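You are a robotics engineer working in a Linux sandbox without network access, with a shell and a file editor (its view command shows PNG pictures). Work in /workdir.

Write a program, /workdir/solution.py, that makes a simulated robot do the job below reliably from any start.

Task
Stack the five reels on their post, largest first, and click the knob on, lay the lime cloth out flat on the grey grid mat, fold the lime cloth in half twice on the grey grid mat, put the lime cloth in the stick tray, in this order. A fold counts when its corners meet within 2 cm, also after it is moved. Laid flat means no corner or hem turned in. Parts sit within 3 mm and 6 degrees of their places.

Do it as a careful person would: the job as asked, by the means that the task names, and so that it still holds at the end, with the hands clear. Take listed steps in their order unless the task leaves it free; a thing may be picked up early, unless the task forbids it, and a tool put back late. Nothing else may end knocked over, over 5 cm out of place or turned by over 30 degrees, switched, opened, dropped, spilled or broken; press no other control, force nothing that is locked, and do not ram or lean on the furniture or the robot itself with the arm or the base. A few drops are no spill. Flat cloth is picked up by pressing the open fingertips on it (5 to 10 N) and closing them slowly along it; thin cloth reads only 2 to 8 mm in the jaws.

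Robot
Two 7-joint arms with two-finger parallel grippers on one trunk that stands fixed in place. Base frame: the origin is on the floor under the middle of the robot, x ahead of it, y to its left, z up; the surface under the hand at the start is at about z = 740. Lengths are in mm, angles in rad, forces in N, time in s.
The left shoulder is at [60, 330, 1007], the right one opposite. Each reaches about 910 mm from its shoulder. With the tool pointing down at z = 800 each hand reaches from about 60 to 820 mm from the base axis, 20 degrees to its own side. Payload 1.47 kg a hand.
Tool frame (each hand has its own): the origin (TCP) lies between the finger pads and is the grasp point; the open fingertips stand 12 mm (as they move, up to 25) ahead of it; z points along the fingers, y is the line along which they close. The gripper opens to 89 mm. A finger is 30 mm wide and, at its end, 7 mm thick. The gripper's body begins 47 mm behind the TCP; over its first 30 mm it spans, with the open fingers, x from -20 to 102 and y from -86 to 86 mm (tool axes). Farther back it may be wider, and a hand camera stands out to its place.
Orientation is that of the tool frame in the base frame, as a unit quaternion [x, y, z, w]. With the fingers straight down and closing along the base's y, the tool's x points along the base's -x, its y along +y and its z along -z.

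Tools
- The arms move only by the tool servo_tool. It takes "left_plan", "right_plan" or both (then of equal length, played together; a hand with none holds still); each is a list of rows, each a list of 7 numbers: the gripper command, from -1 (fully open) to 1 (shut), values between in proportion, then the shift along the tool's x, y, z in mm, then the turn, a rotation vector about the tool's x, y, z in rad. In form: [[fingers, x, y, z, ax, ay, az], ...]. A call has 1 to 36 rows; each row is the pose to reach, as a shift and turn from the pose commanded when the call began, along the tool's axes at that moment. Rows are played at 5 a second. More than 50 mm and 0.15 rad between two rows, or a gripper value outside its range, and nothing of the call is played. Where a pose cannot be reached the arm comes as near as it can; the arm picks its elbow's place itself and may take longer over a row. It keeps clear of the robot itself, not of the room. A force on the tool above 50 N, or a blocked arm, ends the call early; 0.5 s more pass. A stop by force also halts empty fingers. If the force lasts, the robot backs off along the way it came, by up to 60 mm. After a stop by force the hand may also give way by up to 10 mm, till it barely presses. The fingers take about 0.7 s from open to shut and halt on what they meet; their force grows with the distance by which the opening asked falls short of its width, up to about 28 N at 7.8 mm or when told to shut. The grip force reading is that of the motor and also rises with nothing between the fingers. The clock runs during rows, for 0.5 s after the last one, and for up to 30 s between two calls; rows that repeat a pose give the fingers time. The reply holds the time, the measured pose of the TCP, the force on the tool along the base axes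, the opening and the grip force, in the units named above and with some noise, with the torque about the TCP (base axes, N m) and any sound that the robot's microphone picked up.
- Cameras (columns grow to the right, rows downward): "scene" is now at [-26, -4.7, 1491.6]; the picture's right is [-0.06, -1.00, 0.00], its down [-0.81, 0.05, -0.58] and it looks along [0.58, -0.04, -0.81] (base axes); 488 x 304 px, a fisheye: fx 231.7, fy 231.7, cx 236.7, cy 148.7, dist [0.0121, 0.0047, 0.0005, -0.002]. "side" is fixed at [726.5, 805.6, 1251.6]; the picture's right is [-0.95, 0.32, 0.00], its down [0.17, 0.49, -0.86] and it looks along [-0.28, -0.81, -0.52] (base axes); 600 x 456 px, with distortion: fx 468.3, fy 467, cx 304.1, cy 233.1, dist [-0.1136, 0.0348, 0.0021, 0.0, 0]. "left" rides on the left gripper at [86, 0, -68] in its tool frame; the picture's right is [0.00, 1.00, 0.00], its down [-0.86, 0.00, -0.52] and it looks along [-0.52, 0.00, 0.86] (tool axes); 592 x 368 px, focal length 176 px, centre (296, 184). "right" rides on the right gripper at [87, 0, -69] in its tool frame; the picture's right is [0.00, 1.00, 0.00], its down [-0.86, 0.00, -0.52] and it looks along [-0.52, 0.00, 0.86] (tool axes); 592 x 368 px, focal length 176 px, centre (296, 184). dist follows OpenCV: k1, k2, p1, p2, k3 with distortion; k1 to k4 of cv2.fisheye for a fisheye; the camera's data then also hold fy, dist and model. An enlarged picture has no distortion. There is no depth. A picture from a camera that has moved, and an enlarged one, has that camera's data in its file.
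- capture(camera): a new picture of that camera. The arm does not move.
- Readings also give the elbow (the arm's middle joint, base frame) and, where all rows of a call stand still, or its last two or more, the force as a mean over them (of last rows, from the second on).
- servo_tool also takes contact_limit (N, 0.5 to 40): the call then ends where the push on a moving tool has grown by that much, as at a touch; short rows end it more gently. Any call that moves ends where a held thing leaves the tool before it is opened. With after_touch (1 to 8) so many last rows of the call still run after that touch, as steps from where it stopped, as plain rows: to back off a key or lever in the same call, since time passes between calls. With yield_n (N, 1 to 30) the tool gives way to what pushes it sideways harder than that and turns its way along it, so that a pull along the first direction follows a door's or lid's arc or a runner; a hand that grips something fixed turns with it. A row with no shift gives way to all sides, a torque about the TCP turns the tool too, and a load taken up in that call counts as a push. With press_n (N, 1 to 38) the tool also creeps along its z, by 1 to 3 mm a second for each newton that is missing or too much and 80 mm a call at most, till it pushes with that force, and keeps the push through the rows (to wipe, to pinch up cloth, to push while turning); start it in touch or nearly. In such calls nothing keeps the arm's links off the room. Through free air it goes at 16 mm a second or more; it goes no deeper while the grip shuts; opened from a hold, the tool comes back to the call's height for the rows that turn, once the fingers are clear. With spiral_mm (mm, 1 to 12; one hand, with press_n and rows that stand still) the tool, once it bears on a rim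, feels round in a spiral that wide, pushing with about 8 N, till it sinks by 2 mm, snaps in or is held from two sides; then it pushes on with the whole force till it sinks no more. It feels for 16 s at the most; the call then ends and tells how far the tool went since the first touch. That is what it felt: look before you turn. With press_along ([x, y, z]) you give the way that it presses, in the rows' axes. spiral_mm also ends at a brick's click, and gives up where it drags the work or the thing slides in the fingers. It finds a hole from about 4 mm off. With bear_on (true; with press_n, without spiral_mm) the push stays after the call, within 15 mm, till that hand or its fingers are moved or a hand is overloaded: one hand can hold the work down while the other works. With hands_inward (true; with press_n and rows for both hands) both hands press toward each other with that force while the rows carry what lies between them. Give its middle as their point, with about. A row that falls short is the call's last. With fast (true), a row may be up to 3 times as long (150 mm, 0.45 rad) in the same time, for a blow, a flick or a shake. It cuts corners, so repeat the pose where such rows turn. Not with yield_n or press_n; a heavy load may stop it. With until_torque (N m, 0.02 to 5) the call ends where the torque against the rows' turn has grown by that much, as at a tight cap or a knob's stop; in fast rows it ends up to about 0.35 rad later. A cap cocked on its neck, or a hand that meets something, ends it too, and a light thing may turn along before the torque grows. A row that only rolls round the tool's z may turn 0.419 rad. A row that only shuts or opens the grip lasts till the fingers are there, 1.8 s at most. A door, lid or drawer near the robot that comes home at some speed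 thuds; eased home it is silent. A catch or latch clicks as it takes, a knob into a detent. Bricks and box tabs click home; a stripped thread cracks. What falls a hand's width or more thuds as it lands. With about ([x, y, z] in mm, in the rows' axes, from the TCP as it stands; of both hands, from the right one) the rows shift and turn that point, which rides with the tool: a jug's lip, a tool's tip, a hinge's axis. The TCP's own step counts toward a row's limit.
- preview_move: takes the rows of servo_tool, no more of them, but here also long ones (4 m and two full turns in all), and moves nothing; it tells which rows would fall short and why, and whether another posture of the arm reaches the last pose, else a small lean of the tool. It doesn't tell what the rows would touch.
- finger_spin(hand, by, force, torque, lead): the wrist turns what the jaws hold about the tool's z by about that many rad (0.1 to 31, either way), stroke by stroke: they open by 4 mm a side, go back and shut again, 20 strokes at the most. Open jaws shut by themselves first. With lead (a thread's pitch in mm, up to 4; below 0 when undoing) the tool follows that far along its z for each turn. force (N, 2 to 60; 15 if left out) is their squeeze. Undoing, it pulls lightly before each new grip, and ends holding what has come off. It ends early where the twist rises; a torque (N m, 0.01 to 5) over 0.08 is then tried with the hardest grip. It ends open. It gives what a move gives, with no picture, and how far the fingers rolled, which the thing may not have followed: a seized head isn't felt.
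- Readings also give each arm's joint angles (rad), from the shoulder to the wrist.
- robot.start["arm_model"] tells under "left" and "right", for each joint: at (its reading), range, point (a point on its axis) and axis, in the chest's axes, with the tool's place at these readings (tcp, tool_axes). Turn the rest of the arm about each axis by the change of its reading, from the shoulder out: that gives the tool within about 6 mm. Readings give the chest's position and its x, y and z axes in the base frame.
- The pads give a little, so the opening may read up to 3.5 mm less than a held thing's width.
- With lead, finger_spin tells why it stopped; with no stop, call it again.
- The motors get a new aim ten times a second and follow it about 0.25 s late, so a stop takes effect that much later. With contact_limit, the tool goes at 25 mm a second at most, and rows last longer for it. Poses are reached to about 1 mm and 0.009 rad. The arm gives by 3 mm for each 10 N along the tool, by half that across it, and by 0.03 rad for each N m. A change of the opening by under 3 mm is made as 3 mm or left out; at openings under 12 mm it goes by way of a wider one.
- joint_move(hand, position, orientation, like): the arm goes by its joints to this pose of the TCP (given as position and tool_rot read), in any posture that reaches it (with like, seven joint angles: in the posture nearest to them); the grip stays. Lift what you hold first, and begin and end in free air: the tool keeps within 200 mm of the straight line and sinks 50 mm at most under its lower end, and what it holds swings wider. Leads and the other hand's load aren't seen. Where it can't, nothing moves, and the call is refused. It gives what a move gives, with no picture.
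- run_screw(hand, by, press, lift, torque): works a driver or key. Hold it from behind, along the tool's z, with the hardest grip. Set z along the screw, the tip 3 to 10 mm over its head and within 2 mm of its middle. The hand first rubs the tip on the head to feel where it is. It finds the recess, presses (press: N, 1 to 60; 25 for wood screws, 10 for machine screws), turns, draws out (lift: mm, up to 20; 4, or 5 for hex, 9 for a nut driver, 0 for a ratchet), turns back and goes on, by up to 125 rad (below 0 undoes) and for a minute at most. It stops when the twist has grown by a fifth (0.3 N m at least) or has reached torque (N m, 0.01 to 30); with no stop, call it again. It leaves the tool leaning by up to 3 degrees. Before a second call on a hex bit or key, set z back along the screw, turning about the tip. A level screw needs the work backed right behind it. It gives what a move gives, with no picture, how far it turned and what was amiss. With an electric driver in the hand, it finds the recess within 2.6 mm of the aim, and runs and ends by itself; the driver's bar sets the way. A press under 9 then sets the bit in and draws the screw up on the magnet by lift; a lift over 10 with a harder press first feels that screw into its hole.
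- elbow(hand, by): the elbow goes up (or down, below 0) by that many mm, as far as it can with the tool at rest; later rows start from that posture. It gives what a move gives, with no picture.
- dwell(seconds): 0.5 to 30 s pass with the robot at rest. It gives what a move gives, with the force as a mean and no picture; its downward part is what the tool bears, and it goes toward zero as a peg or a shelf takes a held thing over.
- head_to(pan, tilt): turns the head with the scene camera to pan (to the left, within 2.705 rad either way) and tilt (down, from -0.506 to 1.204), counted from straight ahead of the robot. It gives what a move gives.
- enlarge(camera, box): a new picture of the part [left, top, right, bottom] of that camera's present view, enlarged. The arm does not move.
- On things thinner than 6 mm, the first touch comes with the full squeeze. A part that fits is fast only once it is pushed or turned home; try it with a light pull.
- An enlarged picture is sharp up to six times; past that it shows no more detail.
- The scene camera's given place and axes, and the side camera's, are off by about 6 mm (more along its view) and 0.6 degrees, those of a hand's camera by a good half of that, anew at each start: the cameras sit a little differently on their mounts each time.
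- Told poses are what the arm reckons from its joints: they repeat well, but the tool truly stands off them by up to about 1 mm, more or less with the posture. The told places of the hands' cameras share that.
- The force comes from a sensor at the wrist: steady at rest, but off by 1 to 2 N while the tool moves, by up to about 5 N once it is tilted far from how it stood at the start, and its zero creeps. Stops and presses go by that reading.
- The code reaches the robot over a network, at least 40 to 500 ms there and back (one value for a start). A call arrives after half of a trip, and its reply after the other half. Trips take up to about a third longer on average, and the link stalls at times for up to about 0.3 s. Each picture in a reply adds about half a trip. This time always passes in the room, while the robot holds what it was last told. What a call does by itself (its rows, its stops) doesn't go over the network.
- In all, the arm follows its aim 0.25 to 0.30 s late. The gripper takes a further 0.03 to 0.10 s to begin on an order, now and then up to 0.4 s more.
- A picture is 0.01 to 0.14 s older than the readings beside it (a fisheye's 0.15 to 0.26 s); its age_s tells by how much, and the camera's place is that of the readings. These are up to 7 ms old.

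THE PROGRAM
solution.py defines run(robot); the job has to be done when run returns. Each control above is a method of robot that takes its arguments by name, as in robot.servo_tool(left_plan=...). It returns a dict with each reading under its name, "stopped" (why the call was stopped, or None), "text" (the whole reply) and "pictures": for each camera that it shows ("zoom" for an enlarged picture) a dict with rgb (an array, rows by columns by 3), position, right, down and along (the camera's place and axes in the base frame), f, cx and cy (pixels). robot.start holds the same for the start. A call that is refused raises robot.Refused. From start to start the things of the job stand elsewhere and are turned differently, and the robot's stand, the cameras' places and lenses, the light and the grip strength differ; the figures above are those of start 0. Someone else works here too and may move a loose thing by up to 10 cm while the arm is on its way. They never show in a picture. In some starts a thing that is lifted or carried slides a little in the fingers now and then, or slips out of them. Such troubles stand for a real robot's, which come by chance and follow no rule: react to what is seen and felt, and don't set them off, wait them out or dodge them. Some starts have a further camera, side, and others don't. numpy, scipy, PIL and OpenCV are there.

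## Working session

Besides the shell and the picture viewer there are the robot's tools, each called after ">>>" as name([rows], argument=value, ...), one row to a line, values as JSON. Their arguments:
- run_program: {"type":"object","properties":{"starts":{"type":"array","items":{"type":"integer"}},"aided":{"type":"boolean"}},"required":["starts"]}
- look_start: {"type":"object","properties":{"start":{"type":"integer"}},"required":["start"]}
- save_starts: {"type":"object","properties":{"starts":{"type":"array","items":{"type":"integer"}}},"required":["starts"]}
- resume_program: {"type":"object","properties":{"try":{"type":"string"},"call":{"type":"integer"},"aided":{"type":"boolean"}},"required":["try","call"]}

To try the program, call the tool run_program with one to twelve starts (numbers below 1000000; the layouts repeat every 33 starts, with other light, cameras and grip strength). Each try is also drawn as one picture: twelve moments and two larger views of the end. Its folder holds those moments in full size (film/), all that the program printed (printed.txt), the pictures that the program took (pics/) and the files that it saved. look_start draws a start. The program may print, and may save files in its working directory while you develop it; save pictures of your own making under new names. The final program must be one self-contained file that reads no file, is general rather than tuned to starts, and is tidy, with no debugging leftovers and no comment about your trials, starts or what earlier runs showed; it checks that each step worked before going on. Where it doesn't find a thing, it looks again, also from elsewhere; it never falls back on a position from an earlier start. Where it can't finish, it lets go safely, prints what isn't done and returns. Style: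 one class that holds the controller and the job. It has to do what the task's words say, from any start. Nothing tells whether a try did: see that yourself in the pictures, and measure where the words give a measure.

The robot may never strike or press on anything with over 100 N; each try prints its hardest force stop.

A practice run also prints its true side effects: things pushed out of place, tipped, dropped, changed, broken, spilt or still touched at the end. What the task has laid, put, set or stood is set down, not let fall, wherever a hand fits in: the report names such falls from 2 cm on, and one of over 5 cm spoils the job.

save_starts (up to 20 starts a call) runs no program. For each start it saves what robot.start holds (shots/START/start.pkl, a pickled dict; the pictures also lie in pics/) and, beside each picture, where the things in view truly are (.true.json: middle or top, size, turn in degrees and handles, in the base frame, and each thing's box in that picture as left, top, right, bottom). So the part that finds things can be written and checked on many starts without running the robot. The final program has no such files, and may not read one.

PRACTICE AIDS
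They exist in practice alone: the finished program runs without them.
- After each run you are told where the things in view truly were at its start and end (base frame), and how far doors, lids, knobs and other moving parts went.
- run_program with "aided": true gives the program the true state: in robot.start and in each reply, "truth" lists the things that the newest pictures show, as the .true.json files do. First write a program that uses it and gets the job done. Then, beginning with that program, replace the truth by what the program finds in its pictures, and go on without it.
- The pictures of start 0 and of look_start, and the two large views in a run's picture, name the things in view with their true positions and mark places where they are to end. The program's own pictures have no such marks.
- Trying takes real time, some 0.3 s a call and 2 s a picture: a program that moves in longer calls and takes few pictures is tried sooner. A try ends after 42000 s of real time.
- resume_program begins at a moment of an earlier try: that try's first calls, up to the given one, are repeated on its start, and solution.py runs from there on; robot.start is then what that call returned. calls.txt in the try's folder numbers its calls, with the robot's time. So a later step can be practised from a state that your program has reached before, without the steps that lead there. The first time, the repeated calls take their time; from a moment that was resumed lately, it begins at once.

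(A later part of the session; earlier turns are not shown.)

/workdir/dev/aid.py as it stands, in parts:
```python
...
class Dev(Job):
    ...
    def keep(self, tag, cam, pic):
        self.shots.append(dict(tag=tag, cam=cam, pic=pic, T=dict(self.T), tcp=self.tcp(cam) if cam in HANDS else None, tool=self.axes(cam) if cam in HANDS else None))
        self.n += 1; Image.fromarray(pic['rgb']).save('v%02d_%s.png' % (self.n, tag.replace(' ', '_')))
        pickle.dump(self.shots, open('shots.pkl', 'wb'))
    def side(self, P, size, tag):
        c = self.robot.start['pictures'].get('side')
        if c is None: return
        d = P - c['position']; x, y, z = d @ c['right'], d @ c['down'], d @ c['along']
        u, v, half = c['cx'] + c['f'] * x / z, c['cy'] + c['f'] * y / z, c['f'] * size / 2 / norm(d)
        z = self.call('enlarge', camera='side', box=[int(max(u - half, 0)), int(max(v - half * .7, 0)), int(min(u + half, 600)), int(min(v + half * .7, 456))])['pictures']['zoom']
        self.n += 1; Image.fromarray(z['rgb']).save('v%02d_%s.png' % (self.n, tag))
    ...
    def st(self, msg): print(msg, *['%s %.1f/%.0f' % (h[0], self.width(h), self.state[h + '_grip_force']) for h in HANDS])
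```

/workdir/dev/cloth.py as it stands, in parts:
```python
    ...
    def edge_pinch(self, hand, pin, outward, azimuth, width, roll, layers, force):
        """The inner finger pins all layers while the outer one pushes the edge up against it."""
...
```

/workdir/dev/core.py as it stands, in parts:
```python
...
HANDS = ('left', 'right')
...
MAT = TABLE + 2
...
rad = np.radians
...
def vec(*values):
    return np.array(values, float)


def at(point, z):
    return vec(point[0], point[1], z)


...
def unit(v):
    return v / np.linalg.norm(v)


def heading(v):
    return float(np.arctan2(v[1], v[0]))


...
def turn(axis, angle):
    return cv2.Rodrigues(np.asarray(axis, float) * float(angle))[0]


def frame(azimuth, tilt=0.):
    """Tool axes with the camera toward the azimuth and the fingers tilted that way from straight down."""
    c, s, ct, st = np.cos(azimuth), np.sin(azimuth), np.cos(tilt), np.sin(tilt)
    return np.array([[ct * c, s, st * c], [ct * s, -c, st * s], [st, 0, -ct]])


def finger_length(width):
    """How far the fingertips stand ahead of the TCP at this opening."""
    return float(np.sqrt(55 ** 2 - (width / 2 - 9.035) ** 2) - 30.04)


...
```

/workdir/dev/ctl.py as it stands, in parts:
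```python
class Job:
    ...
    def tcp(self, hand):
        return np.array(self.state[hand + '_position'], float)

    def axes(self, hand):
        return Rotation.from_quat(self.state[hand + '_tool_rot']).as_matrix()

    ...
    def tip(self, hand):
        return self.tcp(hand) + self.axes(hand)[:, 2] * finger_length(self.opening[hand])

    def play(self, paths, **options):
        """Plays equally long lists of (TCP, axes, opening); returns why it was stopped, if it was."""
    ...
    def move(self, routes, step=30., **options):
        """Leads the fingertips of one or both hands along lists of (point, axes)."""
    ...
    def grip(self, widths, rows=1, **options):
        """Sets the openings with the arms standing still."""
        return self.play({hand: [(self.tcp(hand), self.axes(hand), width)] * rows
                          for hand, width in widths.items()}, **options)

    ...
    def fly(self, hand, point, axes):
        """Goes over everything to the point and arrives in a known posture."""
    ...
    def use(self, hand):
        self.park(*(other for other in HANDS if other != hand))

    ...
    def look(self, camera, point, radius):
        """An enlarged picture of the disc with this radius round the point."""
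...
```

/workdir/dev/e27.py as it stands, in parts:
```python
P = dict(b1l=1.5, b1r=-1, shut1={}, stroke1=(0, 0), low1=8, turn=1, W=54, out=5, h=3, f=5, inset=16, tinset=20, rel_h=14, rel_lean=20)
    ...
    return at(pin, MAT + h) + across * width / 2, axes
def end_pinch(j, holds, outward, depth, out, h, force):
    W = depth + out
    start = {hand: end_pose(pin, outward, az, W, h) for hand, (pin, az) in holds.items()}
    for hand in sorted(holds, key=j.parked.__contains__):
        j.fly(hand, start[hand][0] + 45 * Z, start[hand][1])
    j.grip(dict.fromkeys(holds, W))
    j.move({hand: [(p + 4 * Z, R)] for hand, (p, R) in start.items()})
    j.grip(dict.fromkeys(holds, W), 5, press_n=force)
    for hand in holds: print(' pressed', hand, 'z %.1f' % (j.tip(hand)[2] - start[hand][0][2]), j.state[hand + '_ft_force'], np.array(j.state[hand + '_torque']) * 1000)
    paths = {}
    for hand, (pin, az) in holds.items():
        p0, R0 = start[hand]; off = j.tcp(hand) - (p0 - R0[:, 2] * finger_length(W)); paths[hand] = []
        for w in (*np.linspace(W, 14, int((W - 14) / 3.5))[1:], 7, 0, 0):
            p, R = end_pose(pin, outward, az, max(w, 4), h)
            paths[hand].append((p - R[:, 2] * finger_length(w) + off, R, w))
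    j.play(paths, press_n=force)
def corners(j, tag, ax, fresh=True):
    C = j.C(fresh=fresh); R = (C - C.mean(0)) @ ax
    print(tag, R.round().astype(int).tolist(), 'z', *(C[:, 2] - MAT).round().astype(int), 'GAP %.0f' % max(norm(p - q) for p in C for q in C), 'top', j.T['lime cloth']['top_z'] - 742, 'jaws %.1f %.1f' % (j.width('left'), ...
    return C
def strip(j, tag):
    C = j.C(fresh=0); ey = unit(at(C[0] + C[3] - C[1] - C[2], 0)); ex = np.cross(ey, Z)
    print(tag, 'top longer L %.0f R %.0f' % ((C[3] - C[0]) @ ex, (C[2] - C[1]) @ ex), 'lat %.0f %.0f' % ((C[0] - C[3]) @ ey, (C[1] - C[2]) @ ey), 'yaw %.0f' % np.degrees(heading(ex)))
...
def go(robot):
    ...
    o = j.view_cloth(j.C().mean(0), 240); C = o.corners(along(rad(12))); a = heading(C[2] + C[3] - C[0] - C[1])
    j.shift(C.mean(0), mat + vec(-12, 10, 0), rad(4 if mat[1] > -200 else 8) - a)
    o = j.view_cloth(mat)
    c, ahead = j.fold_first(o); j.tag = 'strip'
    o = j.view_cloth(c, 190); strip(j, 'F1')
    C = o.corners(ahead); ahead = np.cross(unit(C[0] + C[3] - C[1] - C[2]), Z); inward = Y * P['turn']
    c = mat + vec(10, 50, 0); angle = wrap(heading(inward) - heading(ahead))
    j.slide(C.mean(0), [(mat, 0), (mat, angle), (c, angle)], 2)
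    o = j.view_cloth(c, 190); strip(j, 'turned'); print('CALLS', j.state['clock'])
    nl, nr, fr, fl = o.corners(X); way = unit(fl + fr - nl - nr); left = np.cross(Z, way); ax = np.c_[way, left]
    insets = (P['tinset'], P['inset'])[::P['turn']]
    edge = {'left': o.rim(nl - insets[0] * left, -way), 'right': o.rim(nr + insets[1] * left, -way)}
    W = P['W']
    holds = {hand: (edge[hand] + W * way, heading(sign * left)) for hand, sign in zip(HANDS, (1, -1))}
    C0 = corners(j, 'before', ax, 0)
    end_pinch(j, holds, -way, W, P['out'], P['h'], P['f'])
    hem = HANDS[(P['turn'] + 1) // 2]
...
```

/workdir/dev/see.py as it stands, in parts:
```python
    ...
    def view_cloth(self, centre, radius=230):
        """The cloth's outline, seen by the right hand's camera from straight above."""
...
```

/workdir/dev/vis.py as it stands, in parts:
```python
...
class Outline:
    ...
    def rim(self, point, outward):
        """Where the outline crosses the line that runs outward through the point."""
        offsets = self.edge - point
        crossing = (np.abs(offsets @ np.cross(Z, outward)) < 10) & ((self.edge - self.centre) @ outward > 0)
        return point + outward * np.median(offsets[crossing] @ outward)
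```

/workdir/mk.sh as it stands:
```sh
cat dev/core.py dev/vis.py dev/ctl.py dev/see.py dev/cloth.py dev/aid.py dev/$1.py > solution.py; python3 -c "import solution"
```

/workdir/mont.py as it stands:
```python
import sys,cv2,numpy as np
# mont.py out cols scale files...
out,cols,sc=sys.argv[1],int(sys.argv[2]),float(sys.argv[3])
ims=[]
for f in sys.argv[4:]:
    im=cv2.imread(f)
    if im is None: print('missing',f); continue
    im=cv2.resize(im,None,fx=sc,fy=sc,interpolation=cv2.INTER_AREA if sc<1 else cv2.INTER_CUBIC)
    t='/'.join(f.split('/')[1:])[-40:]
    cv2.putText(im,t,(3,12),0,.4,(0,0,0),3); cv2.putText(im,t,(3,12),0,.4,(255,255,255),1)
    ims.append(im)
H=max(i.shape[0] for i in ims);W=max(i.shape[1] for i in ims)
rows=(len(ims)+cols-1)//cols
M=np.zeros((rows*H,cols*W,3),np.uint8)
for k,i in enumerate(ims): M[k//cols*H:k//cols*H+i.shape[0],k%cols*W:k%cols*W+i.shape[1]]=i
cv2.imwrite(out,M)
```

View /workdir/pics/m.png

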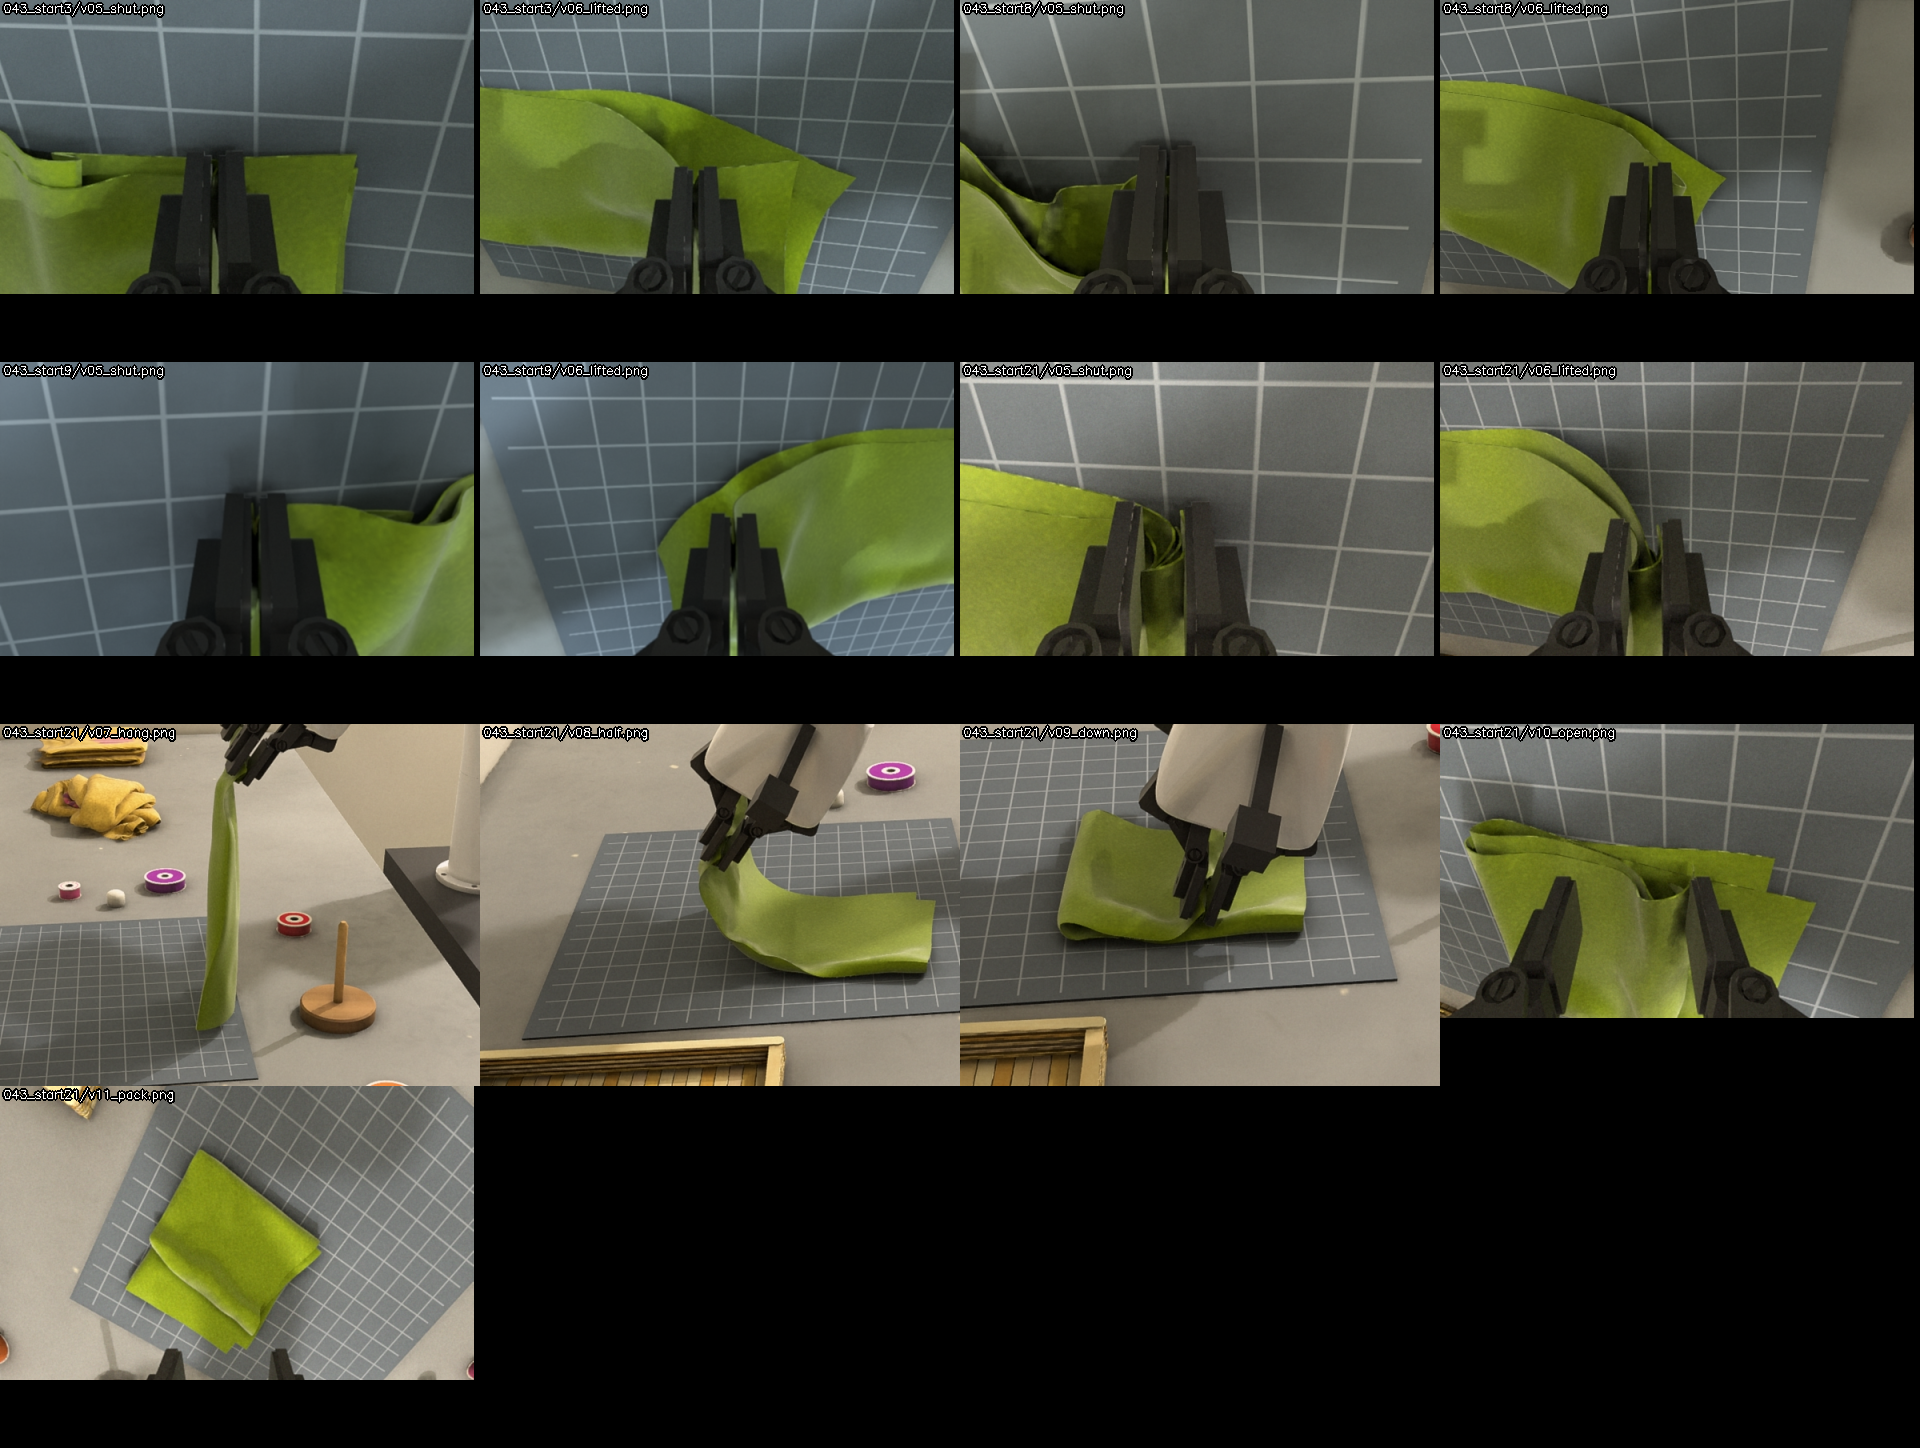

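```bash
cd /workdir
python3 - <<'E'
s=open('dev/e27.py').read()
head=s[:s.index("    o = j.view_cloth(c, 190); strip(j, 'turned')")]
head=head.replace("def end_pinch(j, holds","def end_pinch_old(j, holds")
body='''    hem = HANDS[(P['turn'] + 1) // 2]; tube = HANDS[(1 - P['turn']) // 2]
    for trial in P['trials']:
        P.update(trial); j.tag = 'strip'
        o = j.view_cloth(c, 190); strip(j, str(trial))
        nl, nr, fr, fl = o.corners(X); way = unit(fl + fr - nl - nr); left = np.cross(Z, way); ax = np.c_[way, left]
        insets = (P['tinset'], P['inset'])[::P['turn']]
        edge = {'left': o.rim(nl - insets[0] * left, -way), 'right': o.rim(nr + insets[1] * left, -way)}
        W = P['W']; C0 = corners(j, 'before', ax, 0)
        if P.get('F'):
            out = left * P['turn']; rim = o.rim(edge[tube] + 20 * way, out); print('rim', (rim - C0[0]) @ ax)
            j.use(tube); j.edge_pinch(tube, rim - 34 * out, out, heading(way), 40, rad(5), 2, 7); j.st('A')
            p = j.tip(tube); print('A at', (p - C0[0]) @ ax)
            for z, inward, lean in ((60, 0, 25), (100, 15, 30), (140, 50, 30), (170, 80, 30)):
                j.go(tube, at(p - inward * out, MAT + z), turn(np.cross(Z, out), rad(lean)) @ frame(heading(way), 0), 10)
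                C = j.C(); print(z, ((C - C0[0]) @ np.c_[ax, Z]).round().astype(int).tolist())
                j.keep('F%d' % z, 'scene', look('scene', at(p - 60 * out, MAT + z / 2), 130))
                j.side(at(p - 60 * out, MAT + z / 2), 330, 'Fside%d' % z)
            return
        holds = {hand: (edge[hand] + W * way, heading(sign * left)) for hand, sign in zip(HANDS, (1, -1))}
        paths = end_pinch(j, holds, -way, W, P['out'], P['h'], P['f'])
        j.keep('shut', hem, look(hem, j.tip(hem), 55)); low = {hand: (j.tip(hand), j.axes(hand)) for hand in HANDS}
        j.move({hand: [(p + vec(0, 0, 20), R), (p + 25 * way + 100 * Z, R)] for hand, (p, R) in low.items()}, 12)
        corners(j, 'lifted', ax); j.keep('lifted', hem, look(hem, j.tip(hem), 70))
        j.move({hand: [(p + 30 * Z - 5 * way, R), (p + 2 * Z - 10 * way, R)] for hand, (p, R) in low.items()}, 12)
        back = {hand: [(p - 10 * way + P['up'] * Z, R, w) for p, R, w in path[::-2]] for hand, path in paths.items()}
        j.play(back); j.keep('open', hem, look(hem, j.tip(hem), 70))
        j.move({hand: [(j.tip(hand) + 50 * Z, j.axes(hand))] for hand in HANDS})
    o = j.view_cloth(c, 190); strip(j, 'end'); corners(j, 'end', ax, 0)
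def end_pinch(j, holds, outward, depth, out, h, force):
    W = depth + out
    start = {hand: end_pose(pin, outward, az, W, h) for hand, (pin, az) in holds.items()}
    for hand in sorted(holds, key=j.parked.__contains__):
        j.fly(hand, start[hand][0] + 45 * Z, start[hand][1])
    j.grip(dict.fromkeys(holds, W))
    j.move({hand: [(p + 4 * Z, R)] * 3 for hand, (p, R) in start.items()})
    zero = {hand: (vec(*j.state[hand + '_ft_force']), vec(*j.state[hand + '_torque'])) for hand in holds}
    j.grip(dict.fromkeys(holds, W), 6, press_n=force)
    for hand in holds:
        f, t = vec(*j.state[hand + '_ft_force']) - zero[hand][0], vec(*j.state[hand + '_torque']) - zero[hand][1]
        arm = -((t * 1000 - np.cross(-Z * finger_length(W), f)) @ np.cross(Z, outward)) / f[2]
        print('  %s z %.1f f %.1f lever %.0f/%.0f roll %.2f/%.2f' % (hand[0], j.tip(hand)[2] - start[hand][0][2], f[2], arm, W / 2, np.degrees(-j.axes(hand)[:, 2] @ outward), np.degrees(-start[hand][1][:, 2] @ outward)), end='')
    print()
    paths = {}
    for hand, (pin, az) in holds.items():
        p0, R0 = start[hand]; off = j.tcp(hand) - (p0 - R0[:, 2] * finger_length(W)); paths[hand] = []
        for w in (*np.linspace(W, 14, int((W - 14) / 3.5)), 7, 0, 0):
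            p, R = end_pose(pin, outward, az, max(w, 4), h)
            paths[hand].append((p - R[:, 2] * finger_length(w) + off, R, w))
    j.play(paths, press_n=force)
    return paths
def end_pose(pin, outward, azimuth, width, h):
    roll = np.arcsin(h / (max(width, P['wmin']) + 7)); axes = turn(np.cross(Z, outward), roll) @ frame(azimuth)
    across = np.cos(roll) * outward - np.sin(roll) * Z
    return at(pin, MAT + h) + across * width / 2, axes
P.update(wmin=26, up=1.5)
PAR = {3: dict(trials=[dict(W=75, h=2.2), dict(W=75, h=1.6), dict(W=50, h=1.6)]), 21: dict(turn=-1, trials=[dict(W=50, h=2.2), dict(W=75, h=2.6), dict(W=72, h=2.0)]), 8: dict(trials=[dict(F=1)])}
'''
open('dev/e28.py','w').write(head+body)
E
sh mk.sh e28
```

```text
(no output)
```

>>> run_program(starts=[3,8,21], aided=true)

```text
start 3: the program ran to its end; ended at 234 s after 130 calls; force stops 0; side effects: none; picture: runs/044_start3/film.png
truly, at the start (base frame, mm): ribbon post middle [318.0, 161.0, 794.0], turned -91.0 degrees; purple satin reel middle [535.0, -385.0, 748.0], turned 10.0 degrees; orange satin reel middle [374.0, -50.0, 748.0], turned -8.0 degrees; red satin reel middle [377.0, -178.0, 748.0], turned 31.0 degrees; teal satin reel middle [489.0, 247.0, 748.0], turned -4.0 degrees; pink satin reel middle [544.0, -313.0, 748.0], turned 133.0 degrees; post knob middle [877.0, -278.0, 750.0], turned -115.0 degrees; lime cloth middle [628.0, -20.0, 742.0], its own corners [[460.0, 125.0, 743.0], [483.0, -177.0, 743.0], [786.0, -159.0, 743.0], [763.0, 142.0, 745.0]], 100% lying open; grey grid mat top [635.0, -55.0, 742.0], turned 90.0 degrees; stick tray top [666.0, 278.0, 744.0], turned -92.0 degrees; stick tray middle [666.0, 278.0, 752.0], turned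 -92.0 degrees
truly, at the end (base frame, mm): ribbon post middle [318.0, 161.0, 794.0], turned -91.0 degrees; purple satin reel middle [535.0, -385.0, 748.0], turned 10.0 degrees; orange satin reel middle [374.0, -50.0, 748.0], turned -8.0 degrees; red satin reel middle [377.0, -178.0, 748.0], turned 31.0 degrees; teal satin reel middle [489.0, 247.0, 748.0], turned -4.0 degrees; pink satin reel middle [544.0, -313.0, 748.0], turned 133.0 degrees; post knob middle [877.0, -278.0, 750.0], turned -115.0 degrees; lime cloth middle [615.0, -12.0, 747.0], its own corners [[517.0, -60.0, 743.0], [721.0, -115.0, 744.0], [718.0, -117.0, 743.0], [544.0, -45.0, 746.0]], 42% lying open; grey grid mat top [635.0, -55.0, 742.0], turned 90.0 degrees; stick tray top [666.0, 278.0, 744.0], turned -92.0 degrees; stick tray middle [666.0, 278.0, 752.0], turned -92.0 degrees; brown shipping carton right bottom flap middle [412.0, 785.0, 745.0], turned to -0.0 degrees (shut 90.0, open 0.0); red tape gun middle [466.0, 594.0, 769.0], turned 10.0 degrees; brown shipping carton back bottom flap middle [408.0, 820.0, 752.0], turned to 0.0 degrees (shut 90.0, open 0.0)
truly, parts that move: brown shipping carton right bottom flap turns from 90 (shut) to 0 (open) degrees: -0 at the start, -0 to -0 on the way, -0 at the end; brown shipping carton back bottom flap turns from 90 (shut) to 0 (open) degrees: 0 at the start, 0 to 0 on the way, 0 at the end
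{'trials': [{'W': 75, 'h': 2.2}, {'W': 75, 'h': 1.6}, {'W': 50, 'h': 1.6}]}
F1 top longer L 7 R 4 lat 5 1 yaw 4
{'W': 75, 'h': 2.2} top longer L 7 R 4 lat 4 1 yaw 89
before [[-153, -3], [150, -3], [151, 1], [-149, 4]] z 2 1 1 1 GAP 304 top 12.0 jaws 18.0 88.8
  l z -0.0 f 4.8 lever 34/40 roll 1.14/1.45  r z -0.3 f 5.9 lever 22/40 roll 1.30/1.45
lifted [[-87, -4], [87, -5], [89, -1], [-88, 9]] z 101 1 1 100 GAP 202 top 131.0 jaws 3.2 3.6
{'W': 75, 'h': 1.6} top longer L 11 R 3 lat 5 2 yaw 88
before [[-124, -2], [120, -5], [122, -2], [-119, 9]] z 1 1 1 1 GAP 246 top 30.0 jaws 79.6 79.6
  l z 1.5 f 4.7 lever 38/40 roll 0.81/1.05  r z 1.5 f 5.3 lever 39/40 roll 0.97/1.05
lifted [[-74, 7], [67, -18], [68, -17], [-60, 27]] z 50 1 1 54 GAP 152 top 136.0 jaws 3.2 3.2
{'W': 50, 'h': 1.6} top longer L 35 R -4 lat 22 3 yaw 81
before [[-120, -7], [107, -8], [109, -12], [-95, 26]] z 2 2 1 3 GAP 229 top 24.0 jaws 79.6 80.0
  l z 0.2 f 5.4 lever 12/28 roll 1.38/1.48  r z 1.6 f 4.2 lever 33/28 roll 1.30/1.48
lifted [[-67, 9], [62, -19], [61, -23], [-56, 33]] z 70 2 1 78 GAP 151 top 130.0 jaws 2.8 2.8
end top longer L 23 R -3 lat 21 -2 yaw 71
end [[-109, 16], [98, -24], [95, -26], [-84, 33]] z 1 2 1 4 GAP 211 top 26.0 jaws 50.8 51.1

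start 8: the program ran to its end; ended at 166 s after 90 calls; force stops 0; side effects: rc cloth is still touched; picture: runs/044_start8/film.png
truly, at the start (base frame, mm): ribbon post middle [460.0, 185.0, 794.0], turned -73.0 degrees; purple satin reel middle [621.0, -325.0, 748.0], turned 4.0 degrees; orange satin reel middle [367.0, 30.0, 748.0], turned -27.0 degrees; red satin reel middle [489.0, -325.0, 748.0], turned -115.0 degrees; teal satin reel middle [468.0, 303.0, 748.0], turned 63.0 degrees; pink satin reel middle [399.0, -233.0, 748.0], turned -51.0 degrees; post knob middle [751.0, -301.0, 750.0], turned -149.0 degrees; lime cloth middle [650.0, -61.0, 742.0], its own corners [[507.0, 109.0, 743.0], [482.0, -193.0, 743.0], [784.0, -223.0, 743.0], [808.0, 78.0, 745.0]], 100% lying open; grey grid mat top [635.0, -55.0, 742.0], turned 90.0 degrees; stick tray top [675.0, 275.0, 744.0], turned -91.0 degrees; stick tray middle [675.0, 275.0, 752.0], turned -91.0 degrees
truly, at the end (base frame, mm): ribbon post middle [460.0, 185.0, 794.0], turned -73.0 degrees; purple satin reel middle [621.0, -325.0, 748.0], turned 4.0 degrees; orange satin reel middle [367.0, 30.0, 748.0], turned -27.0 degrees; red satin reel middle [489.0, -325.0, 748.0], turned -115.0 degrees; teal satin reel middle [468.0, 303.0, 748.0], turned 63.0 degrees; pink satin reel middle [399.0, -233.0, 748.0], turned -51.0 degrees; post knob middle [751.0, -301.0, 750.0], turned -149.0 degrees; lime cloth middle [577.0, -26.0, 797.0], its own corners [[482.0, -29.0, 792.0], [706.0, -40.0, 743.0], [712.0, -34.0, 743.0], [486.0, -9.0, 781.0]], 30% lying open; grey grid mat top [635.0, -55.0, 742.0], turned 90.0 degrees; stick tray top [675.0, 275.0, 744.0], turned -91.0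 degrees; stick tray middle [675.0, 275.0, 752.0], turned -91.0 degrees
truly, parts that move: brown shipping carton right bottom flap turns from 90 (shut) to 0 (open) degrees: -0 at the start, -0 to -0 on the way, -0 at the end; brown shipping carton back bottom flap turns from 90 (shut) to 0 (open) degrees: 0 at the start, 0 to 0 on the way, 0 at the end
{'trials': [{'F': 1}]}
F1 top longer L 8 R 3 lat 4 2 yaw 4
{'F': 1} top longer L 8 R 3 lat 3 2 yaw 89
before [[-153, -3], [150, -3], [152, 0], [-150, 5]] z 2 1 1 1 GAP 305 top 13.0 jaws 18.0 88.8
rim [ 27.4 151.4]
A l 10.0/27 r 88.8/0
A at [ 27.6 117.7]
60 [[-16, 18, -1], [287, 6, -1], [295, 10, -1], [-7, 6, -1]]
100 [[-31, 50, 3], [269, 17, -1], [277, 20, -1], [-23, 32, -1]]
140 [[-24, 64, 25], [250, 35, -1], [257, 39, -1], [-20, 62, 7]]
170 [[-3, 54, 49], [219, 44, -1], [225, 50, -1], [5, 76, 38]]

start 21: the program ran to its end; ended at 235 s after 130 calls; force stops 0; side effects: none; picture: runs/044_start21/film.png
truly, at the start (base frame, mm): ribbon post middle [347.0, 21.0, 794.0], turned 173.0 degrees; purple satin reel middle [508.0, -354.0, 748.0], turned 118.0 degrees; orange satin reel middle [338.0, 195.0, 748.0], turned -85.0 degrees; red satin reel middle [355.0, -192.0, 748.0], turned 7.0 degrees; teal satin reel middle [517.0, 346.0, 748.0], turned 27.0 degrees; pink satin reel middle [639.0, -334.0, 748.0], turned -146.0 degrees; post knob middle [577.0, -296.0, 750.0], turned 92.0 degrees; lime cloth middle [607.0, -84.0, 742.0], its own corners [[404.0, 4.0, 741.0], [516.0, -277.0, 741.0], [800.0, -170.0, 743.0], [688.0, 110.0, 745.0]], 100% lying open; grey grid mat top [635.0, -55.0, 742.0], turned 90.0 degrees; stick tray top [736.0, 294.0, 744.0], turned -91.0 degrees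; stick tray middle [736.0, 294.0, 752.0], turned -91.0 degrees
truly, at the end (base frame, mm): ribbon post middle [347.0, 21.0, 794.0], turned 173.0 degrees; purple satin reel middle [508.0, -354.0, 748.0], turned 118.0 degrees; orange satin reel middle [338.0, 195.0, 748.0], turned -85.0 degrees; red satin reel middle [355.0, -192.0, 748.0], turned 7.0 degrees; teal satin reel middle [517.0, 346.0, 748.0], turned 27.0 degrees; pink satin reel middle [639.0, -334.0, 748.0], turned -146.0 degrees; post knob middle [577.0, -296.0, 750.0], turned 92.0 degrees; lime cloth middle [620.0, 2.0, 748.0], its own corners [[712.0, 129.0, 743.0], [507.0, 53.0, 743.0], [538.0, 29.0, 743.0], [749.0, 87.0, 743.0]], 44% lying open; grey grid mat top [635.0, -55.0, 742.0], turned 90.0 degrees; stick tray top [736.0, 294.0, 744.0], turned -91.0 degrees; brown shipping carton right bottom flap middle [412.0, 785.0, 745.0], turned to -0.0 degrees (shut 90.0, open 0.0); red tape gun middle [466.0, 594.0, 769.0], turned 10.0 degrees; brown shipping carton back bottom flap middle [408.0, 820.0, 752.0], turned to 0.0 degrees (shut 90.0, open 0.0); stick tray middle [736.0, 294.0, 752.0], turned -91.0 degrees
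truly, parts that move: brown shipping carton right bottom flap turns from 90 (shut) to 0 (open) degrees: -0 at the start, -0 to -0 on the way, -0 at the end; brown shipping carton back bottom flap turns from 90 (shut) to 0 (open) degrees: 0 at the start, 0 to 0 on the way, 0 at the end
{'turn': -1, 'trials': [{'W': 50, 'h': 2.2}, {'W': 75, 'h': 2.6}, {'W': 72, 'h': 2.0}]}
F1 top longer L 7 R 1 lat 3 3 yaw 4
{'W': 50, 'h': 2.2} top longer L 7 R 2 lat 3 4 yaw -91
before [[153, 1], [-149, 3], [-153, 1], [150, -6]] z 2 1 1 1 GAP 306 top 14.0 jaws 18.1 88.8
  l z -0.1 f 5.2 lever 27/28 roll 1.86/2.03  r z -0.2 f 4.7 lever 18/28 roll 1.86/2.03
lifted [[118, 19], [-103, 14], [-129, -45], [113, 13]] z 2 99 30 1 GAP 256 top 117.0 jaws 11.1 12.4
{'W': 75, 'h': 2.6} top longer L 6 R 45 lat 7 4 yaw -80
before [[140, 16], [-137, 10], [-137, -35], [133, 10]] z 2 11 1 1 GAP 281 top 29.0 jaws 50.4 50.8
  l z 1.6 f 4.8 lever 44/40 roll 1.63/1.71  r z -0.5 f 5.8 lever 39/40 roll 1.29/1.71
lifted [[83, 37], [-89, -9], [-94, -34], [100, 6]] z 1 62 49 1 GAP 204 top 129.0 jaws 10.5 2.7
{'W': 72, 'h': 2.0} top longer L 33 R 50 lat -9 -26 yaw -72
before [[111, 29], [-133, 11], [-102, -36], [124, -3]] z 1 1 1 1 GAP 257 top 25.0 jaws 80.0 80.4
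  l z 1.3 f 4.6 lever 32/38 roll 1.04/1.36  r z -0.7 f 5.5 lever 43/38 roll 1.07/1.36
lifted [[51, 39], [-75, -13], [-54, -17], [78, -9]] z 1 47 62 1 GAP 160 top 136.0 jaws 2.1 4.4
end top longer L 51 R 32 lat -22 -22 yaw -72
end [[95, 36], [-121, 4], [-96, -26], [122, -13]] z 1 1 1 1 GAP 244 top 32.0 jaws 76.9 76.9
```

```bash
cd /workdir && python3 mont.py pics/m.png 4 0.75 runs/044_start3/v0{5,6,7,8}_*.png runs/044_start8/v*_F[0-9]*.png runs/044_start8/v*_Fside*.png
```

```text
(no output)
```

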